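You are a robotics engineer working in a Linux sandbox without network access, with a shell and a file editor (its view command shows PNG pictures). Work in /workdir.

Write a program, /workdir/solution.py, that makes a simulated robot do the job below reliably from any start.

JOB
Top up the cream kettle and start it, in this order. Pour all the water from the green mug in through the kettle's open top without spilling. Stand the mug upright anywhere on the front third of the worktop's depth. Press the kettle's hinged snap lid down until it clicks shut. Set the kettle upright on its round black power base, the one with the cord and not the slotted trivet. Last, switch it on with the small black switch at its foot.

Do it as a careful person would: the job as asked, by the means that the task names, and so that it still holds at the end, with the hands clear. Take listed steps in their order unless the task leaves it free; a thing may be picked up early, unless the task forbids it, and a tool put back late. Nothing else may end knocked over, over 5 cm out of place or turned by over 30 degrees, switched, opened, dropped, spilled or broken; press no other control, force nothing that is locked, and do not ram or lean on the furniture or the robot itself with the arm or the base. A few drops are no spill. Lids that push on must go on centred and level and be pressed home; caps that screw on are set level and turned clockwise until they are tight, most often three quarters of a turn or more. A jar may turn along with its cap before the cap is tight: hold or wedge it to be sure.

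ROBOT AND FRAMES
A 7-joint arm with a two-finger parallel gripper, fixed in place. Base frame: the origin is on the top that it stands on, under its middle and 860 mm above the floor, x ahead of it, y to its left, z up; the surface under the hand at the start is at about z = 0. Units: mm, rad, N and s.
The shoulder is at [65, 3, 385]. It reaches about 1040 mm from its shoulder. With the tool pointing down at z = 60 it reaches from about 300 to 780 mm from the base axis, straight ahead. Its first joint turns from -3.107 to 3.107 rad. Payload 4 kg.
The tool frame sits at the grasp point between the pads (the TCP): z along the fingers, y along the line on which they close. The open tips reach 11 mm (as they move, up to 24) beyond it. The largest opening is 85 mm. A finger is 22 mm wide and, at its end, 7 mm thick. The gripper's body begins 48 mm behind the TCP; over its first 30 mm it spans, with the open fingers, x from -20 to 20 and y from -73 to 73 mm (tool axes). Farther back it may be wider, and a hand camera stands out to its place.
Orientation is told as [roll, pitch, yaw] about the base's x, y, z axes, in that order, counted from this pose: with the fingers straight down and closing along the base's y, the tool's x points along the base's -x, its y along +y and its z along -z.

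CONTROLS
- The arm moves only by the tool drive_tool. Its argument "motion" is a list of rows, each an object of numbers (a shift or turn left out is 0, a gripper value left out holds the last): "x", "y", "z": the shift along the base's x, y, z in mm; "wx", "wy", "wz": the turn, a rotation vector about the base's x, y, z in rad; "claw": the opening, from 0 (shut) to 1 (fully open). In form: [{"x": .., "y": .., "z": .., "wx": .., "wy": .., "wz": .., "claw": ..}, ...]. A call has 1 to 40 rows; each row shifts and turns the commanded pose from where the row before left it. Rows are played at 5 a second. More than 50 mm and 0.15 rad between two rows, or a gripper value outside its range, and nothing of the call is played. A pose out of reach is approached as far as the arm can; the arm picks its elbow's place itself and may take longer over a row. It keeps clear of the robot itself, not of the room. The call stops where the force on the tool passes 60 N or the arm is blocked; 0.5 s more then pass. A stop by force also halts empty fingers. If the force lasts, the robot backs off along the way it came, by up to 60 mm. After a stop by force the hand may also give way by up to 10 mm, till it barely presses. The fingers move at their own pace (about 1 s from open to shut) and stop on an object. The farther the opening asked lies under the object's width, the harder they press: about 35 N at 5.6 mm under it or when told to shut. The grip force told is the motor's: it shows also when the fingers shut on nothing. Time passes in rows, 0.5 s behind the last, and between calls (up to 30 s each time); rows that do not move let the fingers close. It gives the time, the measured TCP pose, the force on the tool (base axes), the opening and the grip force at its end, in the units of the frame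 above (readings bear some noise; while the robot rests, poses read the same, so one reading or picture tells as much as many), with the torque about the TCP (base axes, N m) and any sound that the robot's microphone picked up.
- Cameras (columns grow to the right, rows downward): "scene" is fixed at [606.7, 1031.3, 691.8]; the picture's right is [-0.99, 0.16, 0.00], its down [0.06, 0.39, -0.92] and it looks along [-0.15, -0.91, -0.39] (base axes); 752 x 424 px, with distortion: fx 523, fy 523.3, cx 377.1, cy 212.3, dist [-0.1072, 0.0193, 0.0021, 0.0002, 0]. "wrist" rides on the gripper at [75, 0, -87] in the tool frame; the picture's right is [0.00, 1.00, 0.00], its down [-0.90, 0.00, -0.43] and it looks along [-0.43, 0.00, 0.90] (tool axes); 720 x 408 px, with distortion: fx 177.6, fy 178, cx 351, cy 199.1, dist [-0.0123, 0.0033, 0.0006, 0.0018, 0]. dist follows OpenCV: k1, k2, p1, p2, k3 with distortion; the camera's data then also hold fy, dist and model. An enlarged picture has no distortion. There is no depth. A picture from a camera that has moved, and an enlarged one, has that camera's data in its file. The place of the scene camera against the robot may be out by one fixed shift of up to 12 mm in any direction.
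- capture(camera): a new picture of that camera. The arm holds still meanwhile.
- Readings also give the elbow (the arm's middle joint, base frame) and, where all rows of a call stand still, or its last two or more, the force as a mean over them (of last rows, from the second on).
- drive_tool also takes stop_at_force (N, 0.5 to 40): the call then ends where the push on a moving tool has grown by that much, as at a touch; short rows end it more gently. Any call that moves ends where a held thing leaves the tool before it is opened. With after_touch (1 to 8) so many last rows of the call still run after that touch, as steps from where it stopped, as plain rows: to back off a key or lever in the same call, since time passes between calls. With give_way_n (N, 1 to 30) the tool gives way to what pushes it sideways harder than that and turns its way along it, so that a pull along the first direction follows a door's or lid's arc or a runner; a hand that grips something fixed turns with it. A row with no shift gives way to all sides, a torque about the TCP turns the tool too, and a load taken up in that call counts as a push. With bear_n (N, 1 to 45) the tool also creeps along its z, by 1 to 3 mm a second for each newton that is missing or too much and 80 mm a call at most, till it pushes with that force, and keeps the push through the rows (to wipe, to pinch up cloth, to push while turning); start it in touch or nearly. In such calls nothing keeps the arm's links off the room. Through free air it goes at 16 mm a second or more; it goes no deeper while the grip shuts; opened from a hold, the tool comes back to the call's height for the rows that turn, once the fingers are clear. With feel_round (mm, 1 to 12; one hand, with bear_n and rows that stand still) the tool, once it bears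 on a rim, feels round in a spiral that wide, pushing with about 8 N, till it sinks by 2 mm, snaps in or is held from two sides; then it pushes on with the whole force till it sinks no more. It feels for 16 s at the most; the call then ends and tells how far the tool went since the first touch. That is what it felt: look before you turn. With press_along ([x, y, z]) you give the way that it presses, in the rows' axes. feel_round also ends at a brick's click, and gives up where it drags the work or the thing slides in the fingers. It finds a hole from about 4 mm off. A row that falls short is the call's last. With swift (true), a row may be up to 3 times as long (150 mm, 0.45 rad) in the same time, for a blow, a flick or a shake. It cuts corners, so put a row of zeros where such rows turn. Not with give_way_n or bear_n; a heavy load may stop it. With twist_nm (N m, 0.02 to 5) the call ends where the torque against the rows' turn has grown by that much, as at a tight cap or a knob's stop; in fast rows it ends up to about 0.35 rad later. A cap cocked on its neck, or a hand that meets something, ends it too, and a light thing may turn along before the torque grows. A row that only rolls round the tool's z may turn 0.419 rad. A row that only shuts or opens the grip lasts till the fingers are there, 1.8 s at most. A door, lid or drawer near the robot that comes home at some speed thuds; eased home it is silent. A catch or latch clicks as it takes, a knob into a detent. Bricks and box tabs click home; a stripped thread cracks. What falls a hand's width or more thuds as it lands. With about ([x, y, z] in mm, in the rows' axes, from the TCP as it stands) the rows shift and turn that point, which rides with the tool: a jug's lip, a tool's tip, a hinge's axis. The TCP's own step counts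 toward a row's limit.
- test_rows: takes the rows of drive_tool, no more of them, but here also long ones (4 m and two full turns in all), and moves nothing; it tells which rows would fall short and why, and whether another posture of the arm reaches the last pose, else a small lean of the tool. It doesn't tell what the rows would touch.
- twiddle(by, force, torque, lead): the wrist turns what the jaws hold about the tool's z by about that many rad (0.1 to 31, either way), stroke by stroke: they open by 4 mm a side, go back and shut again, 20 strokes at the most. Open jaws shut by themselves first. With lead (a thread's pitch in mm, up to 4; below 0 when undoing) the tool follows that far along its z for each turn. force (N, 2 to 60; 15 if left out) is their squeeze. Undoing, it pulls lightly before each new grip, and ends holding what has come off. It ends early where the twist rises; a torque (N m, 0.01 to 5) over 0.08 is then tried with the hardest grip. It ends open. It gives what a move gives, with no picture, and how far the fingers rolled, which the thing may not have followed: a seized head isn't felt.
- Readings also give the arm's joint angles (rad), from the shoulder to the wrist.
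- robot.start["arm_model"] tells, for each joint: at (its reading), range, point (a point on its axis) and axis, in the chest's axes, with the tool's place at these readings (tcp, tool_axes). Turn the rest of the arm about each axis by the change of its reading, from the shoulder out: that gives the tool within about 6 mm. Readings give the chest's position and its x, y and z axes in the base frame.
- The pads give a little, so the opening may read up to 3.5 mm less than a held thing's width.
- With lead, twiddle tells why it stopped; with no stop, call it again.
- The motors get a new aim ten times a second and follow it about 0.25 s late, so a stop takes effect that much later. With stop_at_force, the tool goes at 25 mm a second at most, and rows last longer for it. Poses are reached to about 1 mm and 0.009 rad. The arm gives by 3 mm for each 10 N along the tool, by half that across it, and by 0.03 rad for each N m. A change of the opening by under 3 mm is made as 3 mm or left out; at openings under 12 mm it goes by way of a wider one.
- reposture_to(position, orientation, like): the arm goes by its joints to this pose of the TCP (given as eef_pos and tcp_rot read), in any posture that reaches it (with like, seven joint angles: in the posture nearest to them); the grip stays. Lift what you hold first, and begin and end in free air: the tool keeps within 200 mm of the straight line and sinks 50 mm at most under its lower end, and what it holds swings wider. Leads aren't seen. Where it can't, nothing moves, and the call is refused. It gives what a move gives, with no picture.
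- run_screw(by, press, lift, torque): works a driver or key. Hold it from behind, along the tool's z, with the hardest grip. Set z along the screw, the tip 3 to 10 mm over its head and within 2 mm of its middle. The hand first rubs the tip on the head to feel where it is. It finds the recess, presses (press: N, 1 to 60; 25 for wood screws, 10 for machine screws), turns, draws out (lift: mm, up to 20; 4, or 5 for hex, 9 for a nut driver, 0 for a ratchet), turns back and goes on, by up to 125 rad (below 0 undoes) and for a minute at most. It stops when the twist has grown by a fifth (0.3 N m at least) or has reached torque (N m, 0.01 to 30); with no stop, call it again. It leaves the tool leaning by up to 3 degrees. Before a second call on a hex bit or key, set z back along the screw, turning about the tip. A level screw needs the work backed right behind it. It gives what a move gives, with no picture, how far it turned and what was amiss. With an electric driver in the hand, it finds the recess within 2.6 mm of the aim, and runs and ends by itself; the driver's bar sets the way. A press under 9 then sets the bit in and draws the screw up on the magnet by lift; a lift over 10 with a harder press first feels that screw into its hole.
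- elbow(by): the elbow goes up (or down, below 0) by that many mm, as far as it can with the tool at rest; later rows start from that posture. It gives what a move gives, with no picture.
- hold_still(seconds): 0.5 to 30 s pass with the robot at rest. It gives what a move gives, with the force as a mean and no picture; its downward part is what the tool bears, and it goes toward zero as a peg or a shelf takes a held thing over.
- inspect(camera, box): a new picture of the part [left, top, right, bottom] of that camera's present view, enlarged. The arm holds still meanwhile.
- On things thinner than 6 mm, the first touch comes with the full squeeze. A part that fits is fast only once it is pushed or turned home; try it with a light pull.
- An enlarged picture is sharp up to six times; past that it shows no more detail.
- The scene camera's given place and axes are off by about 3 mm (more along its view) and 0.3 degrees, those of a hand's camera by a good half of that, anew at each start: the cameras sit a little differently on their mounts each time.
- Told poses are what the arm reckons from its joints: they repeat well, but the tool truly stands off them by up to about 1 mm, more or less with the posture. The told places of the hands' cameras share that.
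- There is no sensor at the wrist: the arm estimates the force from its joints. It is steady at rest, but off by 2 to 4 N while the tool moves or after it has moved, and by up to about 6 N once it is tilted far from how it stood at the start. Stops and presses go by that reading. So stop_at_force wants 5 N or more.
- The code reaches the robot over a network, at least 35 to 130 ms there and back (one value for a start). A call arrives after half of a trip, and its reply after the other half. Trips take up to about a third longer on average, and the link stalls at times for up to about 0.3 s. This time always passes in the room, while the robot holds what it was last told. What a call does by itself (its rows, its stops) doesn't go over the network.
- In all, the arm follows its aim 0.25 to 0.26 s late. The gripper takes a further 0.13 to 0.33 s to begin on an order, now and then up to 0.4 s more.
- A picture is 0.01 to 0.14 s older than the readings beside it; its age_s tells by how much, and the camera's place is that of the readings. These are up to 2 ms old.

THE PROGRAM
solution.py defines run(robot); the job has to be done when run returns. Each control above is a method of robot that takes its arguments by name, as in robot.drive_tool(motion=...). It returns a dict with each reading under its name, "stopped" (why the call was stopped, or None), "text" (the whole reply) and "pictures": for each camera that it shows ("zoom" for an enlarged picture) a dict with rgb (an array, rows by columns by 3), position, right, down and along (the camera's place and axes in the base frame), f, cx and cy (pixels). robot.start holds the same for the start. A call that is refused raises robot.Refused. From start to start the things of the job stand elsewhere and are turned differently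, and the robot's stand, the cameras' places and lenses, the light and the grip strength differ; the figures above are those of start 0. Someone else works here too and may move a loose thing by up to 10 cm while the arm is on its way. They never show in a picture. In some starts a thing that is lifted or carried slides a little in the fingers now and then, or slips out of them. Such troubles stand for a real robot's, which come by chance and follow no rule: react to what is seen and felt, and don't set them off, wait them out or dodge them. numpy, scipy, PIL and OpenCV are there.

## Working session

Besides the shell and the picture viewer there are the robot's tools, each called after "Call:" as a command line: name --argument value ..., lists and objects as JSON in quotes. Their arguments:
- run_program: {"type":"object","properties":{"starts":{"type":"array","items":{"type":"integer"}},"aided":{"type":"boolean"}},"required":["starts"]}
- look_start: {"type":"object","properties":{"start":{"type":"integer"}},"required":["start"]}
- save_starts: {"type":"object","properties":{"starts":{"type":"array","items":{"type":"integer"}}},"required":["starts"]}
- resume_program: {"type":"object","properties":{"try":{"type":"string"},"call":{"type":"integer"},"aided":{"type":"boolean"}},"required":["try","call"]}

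Start 0 reads:
time_s: 0.0
eef_pos: [370.5, 66.3, 540.4]
tcp_rot: [0.0, 0.0, -0.002]
wrist_force: [0.0, 0.0, 0.0]
moment: [0.0, 0.0, 0.0]
grip_width: 85.2
finger_force: 0.1
joint angles: [2.082, -0.436, 1.248, 1.442, 0.428, 1.824, 2.388]
elbow: [152.9, -146.1, 769.0]
chest position: [0.1, -0.1, 384.7]
chest axes: [[1.0, -0.0004, 0.0], [0.0004, 1.0, 0.0], [0.0, 0.0, 1.0]]
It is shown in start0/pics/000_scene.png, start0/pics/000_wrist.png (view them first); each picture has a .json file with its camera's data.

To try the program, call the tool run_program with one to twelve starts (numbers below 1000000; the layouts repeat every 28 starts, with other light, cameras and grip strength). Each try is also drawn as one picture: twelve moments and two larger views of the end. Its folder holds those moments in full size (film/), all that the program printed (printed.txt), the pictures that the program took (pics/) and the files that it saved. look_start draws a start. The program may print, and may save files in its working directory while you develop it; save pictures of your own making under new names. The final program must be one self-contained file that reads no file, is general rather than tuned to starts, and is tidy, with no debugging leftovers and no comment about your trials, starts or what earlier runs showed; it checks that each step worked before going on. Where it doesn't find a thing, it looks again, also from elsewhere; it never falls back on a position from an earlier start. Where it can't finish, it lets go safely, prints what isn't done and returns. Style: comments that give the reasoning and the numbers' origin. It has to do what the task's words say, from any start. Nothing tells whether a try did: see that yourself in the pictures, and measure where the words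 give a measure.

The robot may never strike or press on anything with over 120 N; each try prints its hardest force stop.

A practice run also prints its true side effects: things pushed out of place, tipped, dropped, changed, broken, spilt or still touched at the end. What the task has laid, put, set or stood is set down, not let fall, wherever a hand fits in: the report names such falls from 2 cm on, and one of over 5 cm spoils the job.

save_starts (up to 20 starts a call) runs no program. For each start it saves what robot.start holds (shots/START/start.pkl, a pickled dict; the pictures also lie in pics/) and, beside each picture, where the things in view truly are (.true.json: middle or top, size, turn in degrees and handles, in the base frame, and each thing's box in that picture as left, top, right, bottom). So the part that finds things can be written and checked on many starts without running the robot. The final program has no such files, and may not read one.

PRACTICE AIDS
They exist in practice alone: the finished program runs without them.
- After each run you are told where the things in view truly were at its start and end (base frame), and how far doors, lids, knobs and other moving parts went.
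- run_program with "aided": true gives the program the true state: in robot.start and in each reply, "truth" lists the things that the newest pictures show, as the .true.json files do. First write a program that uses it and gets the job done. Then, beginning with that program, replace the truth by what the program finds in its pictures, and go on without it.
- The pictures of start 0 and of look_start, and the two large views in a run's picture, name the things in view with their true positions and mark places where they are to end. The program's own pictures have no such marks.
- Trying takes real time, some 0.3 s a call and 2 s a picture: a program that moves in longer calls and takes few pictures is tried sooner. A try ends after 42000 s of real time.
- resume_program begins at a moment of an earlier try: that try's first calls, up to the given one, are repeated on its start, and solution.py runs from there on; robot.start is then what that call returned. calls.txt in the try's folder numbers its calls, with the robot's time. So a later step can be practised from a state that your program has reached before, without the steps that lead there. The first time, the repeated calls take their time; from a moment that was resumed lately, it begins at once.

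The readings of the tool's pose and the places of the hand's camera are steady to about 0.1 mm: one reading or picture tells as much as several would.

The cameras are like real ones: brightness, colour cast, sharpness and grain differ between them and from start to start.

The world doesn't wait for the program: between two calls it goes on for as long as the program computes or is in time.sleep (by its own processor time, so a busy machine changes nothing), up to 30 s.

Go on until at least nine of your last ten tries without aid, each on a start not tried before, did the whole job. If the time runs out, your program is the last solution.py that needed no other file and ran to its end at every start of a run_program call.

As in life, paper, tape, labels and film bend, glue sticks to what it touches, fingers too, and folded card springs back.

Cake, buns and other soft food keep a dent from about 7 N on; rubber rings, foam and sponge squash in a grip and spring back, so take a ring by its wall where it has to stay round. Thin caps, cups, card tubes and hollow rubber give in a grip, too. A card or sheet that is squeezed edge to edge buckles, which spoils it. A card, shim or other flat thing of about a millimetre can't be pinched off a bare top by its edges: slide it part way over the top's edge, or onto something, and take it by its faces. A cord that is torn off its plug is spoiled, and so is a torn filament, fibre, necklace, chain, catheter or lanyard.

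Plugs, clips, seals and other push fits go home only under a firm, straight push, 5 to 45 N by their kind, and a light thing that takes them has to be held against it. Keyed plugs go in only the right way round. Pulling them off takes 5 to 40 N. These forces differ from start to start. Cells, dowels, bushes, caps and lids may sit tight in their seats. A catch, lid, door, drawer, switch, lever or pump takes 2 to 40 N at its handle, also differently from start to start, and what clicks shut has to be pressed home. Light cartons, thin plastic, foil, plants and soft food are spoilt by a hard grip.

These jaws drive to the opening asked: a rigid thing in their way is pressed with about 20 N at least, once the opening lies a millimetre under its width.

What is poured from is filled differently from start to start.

```bash
cd /workdir; ls -laR . | head -50; cat start0/pics/*.json; nproc; free -g; python3 -c "import sys, numpy, scipy, cv2, PIL; print(sys.version, numpy.__version__, scipy.__version__, cv2.__version__, PIL.__version__)"; pip list 2>/dev/null
```

```text
.:
total 16
drwxr-xr-x  4 agent agent 4096 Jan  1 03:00 .
drwxr-xr-x 22 root  root  4096 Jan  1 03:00 ..
drwxr-xr-x  2 agent agent 4096 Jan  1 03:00 pics
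drwxr-xr-x  3 agent agent 4096 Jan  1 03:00 start0

./pics:
total 8
drwxr-xr-x 2 agent agent 4096 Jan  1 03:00 .
drwxr-xr-x 4 agent agent 4096 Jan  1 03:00 ..

./start0:
total 12
drwxr-xr-x 3 agent agent 4096 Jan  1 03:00 .
drwxr-xr-x 4 agent agent 4096 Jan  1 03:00 ..
drwxr-xr-x 2 agent agent 4096 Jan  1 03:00 pics

./start0/pics:
total 820
drwxr-xr-x 2 agent agent   4096 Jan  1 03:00 .
drwxr-xr-x 3 agent agent   4096 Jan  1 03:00 ..
-rw-r--r-- 1 agent agent    269 Jan  1  1970 000_scene.json
-rw-r--r-- 1 agent agent 448005 Jan  1  1970 000_scene.png
-rw-r--r-- 1 agent agent    269 Jan  1  1970 000_wrist.json
-rw-r--r-- 1 agent agent 370175 Jan  1  1970 000_wrist.png
{"position": [606.7, 1031.3, 691.8], "right": [-0.9872, 0.1596, 0.0], "down": [0.0623, 0.385, -0.9208], "along": [-0.147, -0.909, -0.39], "f": 523.0, "cx": 377.1, "cy": 212.3, "fy": 523.3, "dist": [-0.1072, 0.0193, 0.0021, 0.0002, 0], "model": "radial", "age_s": 0.048}{"position": [295.0, 66.4, 628.0], "right": [0.0023, 1.0, 0.0026], "down": [0.9026, -0.0031, 0.4306], "along": [0.4306, 0.0013, -0.9026], "f": 177.6, "cx": 351.0, "cy": 199.1, "fy": 178.0, "dist": [-0.0123, 0.0033, 0.0006, 0.0018, 0], "model": "radial", "age_s": 0.033}2
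               total        used        free      shared  buff/cache   available
Mem:               3           0           3           0           0           3
Swap:              0           0           0
3.13.15 (main, Aug  5 2026, 12:25:43) [GCC 15.3.0] 2.3.5 1.16.1 4.12.0 12.3.0
```

View /workdir/start0/pics/000_scene.png

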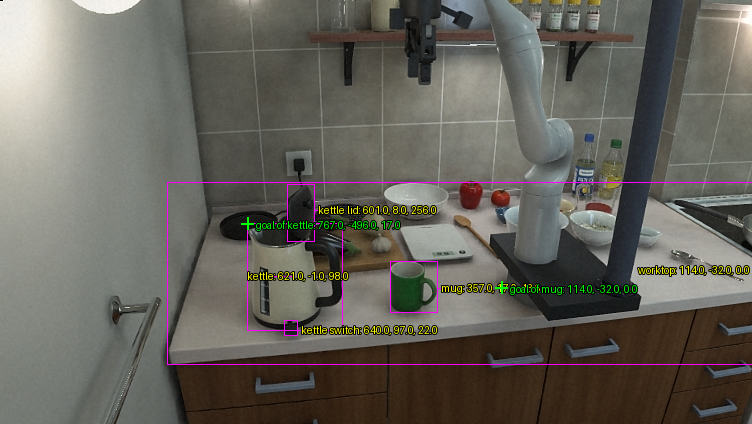

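View /workdir/start0/pics/000_wrist.png

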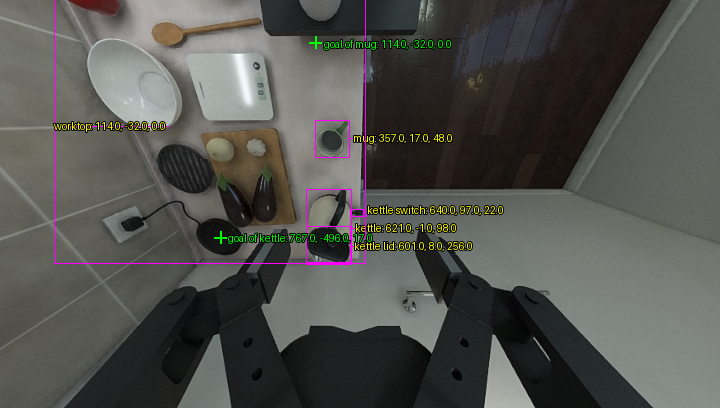

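Call:
save_starts --starts '[0,1,2,3,4,5,6,7,8,9,10,11,12,13]'

```text
shots/0: start.pkl, pics/000_scene.true.json, pics/000_wrist.true.json
shots/1: start.pkl, pics/000_scene.true.json, pics/000_wrist.true.json
shots/2: start.pkl, pics/000_scene.true.json, pics/000_wrist.true.json
shots/3: start.pkl, pics/000_scene.true.json, pics/000_wrist.true.json
shots/4: start.pkl, pics/000_scene.true.json, pics/000_wrist.true.json
shots/5: start.pkl, pics/000_scene.true.json, pics/000_wrist.true.json
shots/6: start.pkl, pics/000_scene.true.json, pics/000_wrist.true.json
shots/7: start.pkl, pics/000_scene.true.json, pics/000_wrist.true.json
shots/8: start.pkl, pics/000_scene.true.json, pics/000_wrist.true.json
shots/9: start.pkl, pics/000_scene.true.json, pics/000_wrist.true.json
shots/10: start.pkl, pics/000_scene.true.json, pics/000_wrist.true.json
shots/11: start.pkl, pics/000_scene.true.json, pics/000_wrist.true.json
shots/12: start.pkl, pics/000_scene.true.json, pics/000_wrist.true.json
shots/13: start.pkl, pics/000_scene.true.json, pics/000_wrist.true.json
```

```bash
cd /workdir; ls shots shots/0 shots/0/pics; cat shots/0/pics/000_scene.true.json; echo; cat shots/0/pics/000_wrist.true.json; python3 -c "
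import pickle
d=pickle.load(open('shots/0/start.pkl','rb'))
for k,v in d.items():
    if k=='pictures':
        for c,p in v.items(): print(c,{a:(b if a!='rgb' else b.shape) for a,b in p.items()})
    else: print(k,v)
"
```

```text
shots:
0
1
10
11
12
13
2
3
4
5
6
7
8
9

shots/0:
pics
start.pkl

shots/0/pics:
000_scene.json
000_scene.png
000_scene.true.json
000_wrist.json
000_wrist.png
000_wrist.true.json
{"time_s": 0.0, "things": [{"name": "mug", "centre": [357.0, 17.0, 48.0], "size": [116.0, 78.0, 95.0], "yaw": 138.0, "tilt": 0, "foot_top_z": [0.0, 95.0], "handles": [[317.0, 53.0, 56.0]], "box": [390, 261, 437, 312]}, {"name": "kettle", "centre": [621.0, -1.0, 98.0], "size": [219.0, 156.0, 196.0], "yaw": 155.0, "tilt": 0, "foot_top_z": [0.0, 196.0], "handles": [[536.0, 39.0, 113.0]], "box": [247, 223, 342, 330]}, {"name": "worktop", "top": [114.0, -32.0, 0.0], "size": [1551.0, 250.0], "yaw": 180.0, "box": [167, 182, 765, 364]}, {"name": "kettle lid", "centre": [601.0, 8.0, 256.0], "handles": [[582.0, 17.0, 276.0]], "moves": "turns", "axis": [-0.43, -0.9, 0.0], "pivot": [593.0, 12.0, 199.0], "now": 81.9, "shut_open": [0.0, 82.0], "box": [287, 184, 314, 241]}, {"name": "kettle base", "top": [767.0, -496.0, 17.0], "size": [20.0, 20.0], "yaw": 180.0}, {"name": "kettle switch", "centre": [640.0, 97.0, 22.0], "handles": [[640.0, 102.0, 26.0]], "moves": "turns", "axis": [-1.0, -0.08, 0.0], "pivot": [643.0, 58.0, 22.0], "now": -0.0, "shut_open": [0.0, 14.0], "box": [284, 320, 297, 335]}]}
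{"time_s": 0.0, "things": [{"name": "mug", "centre": [357.0, 17.0, 48.0], "size": [116.0, 78.0, 95.0], "yaw": 138.0, "tilt": 0, "foot_top_z": [0.0, 95.0], "handles": [[317.0, 53.0, 56.0]], "box": [315, 120, 349, 157]}, {"name": "kettle", "centre": [621.0, -1.0, 98.0], "size": [219.0, 156.0, 196.0], "yaw": 155.0, "tilt": 0, "foot_top_z": [0.0, 196.0], "handles": [[536.0, 39.0, 113.0]], "box": [306, 189, 351, 262]}, {"name": "worktop", "top": [114.0, -32.0, 0.0], "size": [1551.0, 250.0], "yaw": 180.0, "box": [54, -13, 365, 263]}, {"name": "kettle lid", "centre": [601.0, 8.0, 256.0], "handles": [[582.0, 17.0, 276.0]], "moves": "turns", "axis": [-0.43, -0.9, 0.0], "pivot": [593.0, 12.0, 199.0], "now": 81.9, "shut_open": [0.0, 82.0], "box": [306, 226, 350, 264]}, {"name": "kettle base", "top": [767.0, -496.0, 17.0], "size": [20.0, 20.0], "yaw": 180.0}, {"name": "kettle switch", "centre": [640.0, 97.0, 22.0], "handles": [[640.0, 102.0, 26.0]], "moves": "turns", "axis": [-1.0, -0.08, 0.0], "pivot": [643.0, 58.0, 22.0], "now": -0.0, "shut_open": [0.0, 14.0], "box": [350, 209, 363, 216]}]}stopped None
text time_s: 0.0
eef_pos: [370.5, 66.3, 540.4]
tcp_rot: [0.0, 0.0, -0.002]
wrist_force: [0.0, 0.0, 0.0]
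moment: [0.0, 0.0, 0.0]
grip_width: 85.2
finger_force: 0.1
joint angles: [2.082, -0.436, 1.248, 1.442, 0.428, 1.824, 2.388]
elbow: [152.9, -146.1, 769.0]
chest position: [0.1, -0.1, 384.7]
chest axes: [[1.0, -0.0004, 0.0], [0.0004, 1.0, 0.0], [0.0, 0.0, 1.0]]
time_s 0.0
eef_pos [370.5, 66.3, 540.4]
tcp_rot [0.0, 0.0, -0.002]
wrist_force [0.0, 0.0, 0.0]
moment [0.0, 0.0, 0.0]
grip_width 85.2
finger_force 0.1
joint angles [2.082, -0.436, 1.248, 1.442, 0.428, 1.824, 2.388]
elbow [152.9, -146.1, 769.0]
chest position [0.1, -0.1, 384.7]
chest axes [[1.0, -0.0004, 0.0], [0.0004, 1.0, 0.0], [0.0, 0.0, 1.0]]
scene {'position': array([ 606.7, 1031.3,  691.8]), 'right': array([-0.9872,  0.1596,  0.    ]), 'down': array([ 0.0623,  0.385 , -0.9208]), 'along': array([-0.147, -0.909, -0.39 ]), 'f': 523.0, 'cx': 377.1, 'cy': 212.3, 'fy': 523.3, 'dist': array([-0.1072,  0.0193,  0.0021,  0.0002,  0.    ]), 'model': 'radial', 'age_s': 0.048, 'rgb': (424, 752, 3)}
wrist {'position': array([295. ,  66.4, 628. ]), 'right': array([0.0023, 1.    , 0.0026]), 'down': array([ 0.9026, -0.0031,  0.4306]), 'along': array([ 0.4306,  0.0013, -0.9026]), 'f': 177.6, 'cx': 351.0, 'cy': 199.1, 'fy': 178.0, 'dist': array([-0.0123,  0.0033,  0.0006,  0.0018,  0.    ]), 'model': 'radial', 'age_s': 0.033, 'rgb': (408, 720, 3)}
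arm_model {'at': [2.08253, -0.43686, 1.24739, 1.44094, 0.42743, 1.82369, 2.38813], 'range': [[-3.05433, 3.05433], [-2.19911, 2.19911], [-3.05433, 3.05433], [0.03491, 2.53073], [-3.05433, 3.05433], [-2.04204, 2.04204], [-3.05433, 3.05433]], 'point': [[60.0, 0.0, -128.3], [64.7, 2.6, 0.0], [113.8, -71.9, 190.7], [153.0, -145.7, 383.8], [295.8, -4.0, 438.6], [370.6, 66.2, 465.2], [370.5, 66.4, 297.7]], 'axis': [[0.0, 0.0, 1.0], [-0.8719, -0.4896, 0.0], [-0.2071, 0.3689, -0.9061], [-0.6978, 0.5934, 0.4011], [-0.7067, -0.6616, -0.2506], [-0.6834, 0.7301, -0.0002], [-0.0005, -0.0002, 1.0]], 'slides': [False, False, False, False, False, False, False], 'tcp': [370.6, 66.4, 155.7], 'tool_axes': [[-1.0, 0.0011, -0.0005], [0.0011, 1.0, 0.0002], [0.0005, 0.0002, -1.0]]}
```

Call:
save_starts --starts '[14,15,16,17,18,19,20,21,22,23,24,25,26,27]'

```text
shots/14: start.pkl, pics/000_scene.true.json, pics/000_wrist.true.json
shots/15: start.pkl, pics/000_scene.true.json, pics/000_wrist.true.json
shots/16: start.pkl, pics/000_scene.true.json, pics/000_wrist.true.json
shots/17: start.pkl, pics/000_scene.true.json, pics/000_wrist.true.json
shots/18: start.pkl, pics/000_scene.true.json, pics/000_wrist.true.json
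shots/19: start.pkl, pics/000_scene.true.json, pics/000_wrist.true.json
shots/20: start.pkl, pics/000_scene.true.json, pics/000_wrist.true.json
shots/21: start.pkl, pics/000_scene.true.json, pics/000_wrist.true.json
shots/22: start.pkl, pics/000_scene.true.json, pics/000_wrist.true.json
shots/23: start.pkl, pics/000_scene.true.json, pics/000_wrist.true.json
shots/24: start.pkl, pics/000_scene.true.json, pics/000_wrist.true.json
shots/25: start.pkl, pics/000_scene.true.json, pics/000_wrist.true.json
shots/26: start.pkl, pics/000_scene.true.json, pics/000_wrist.true.json
shots/27: start.pkl, pics/000_scene.true.json, pics/000_wrist.true.json
```

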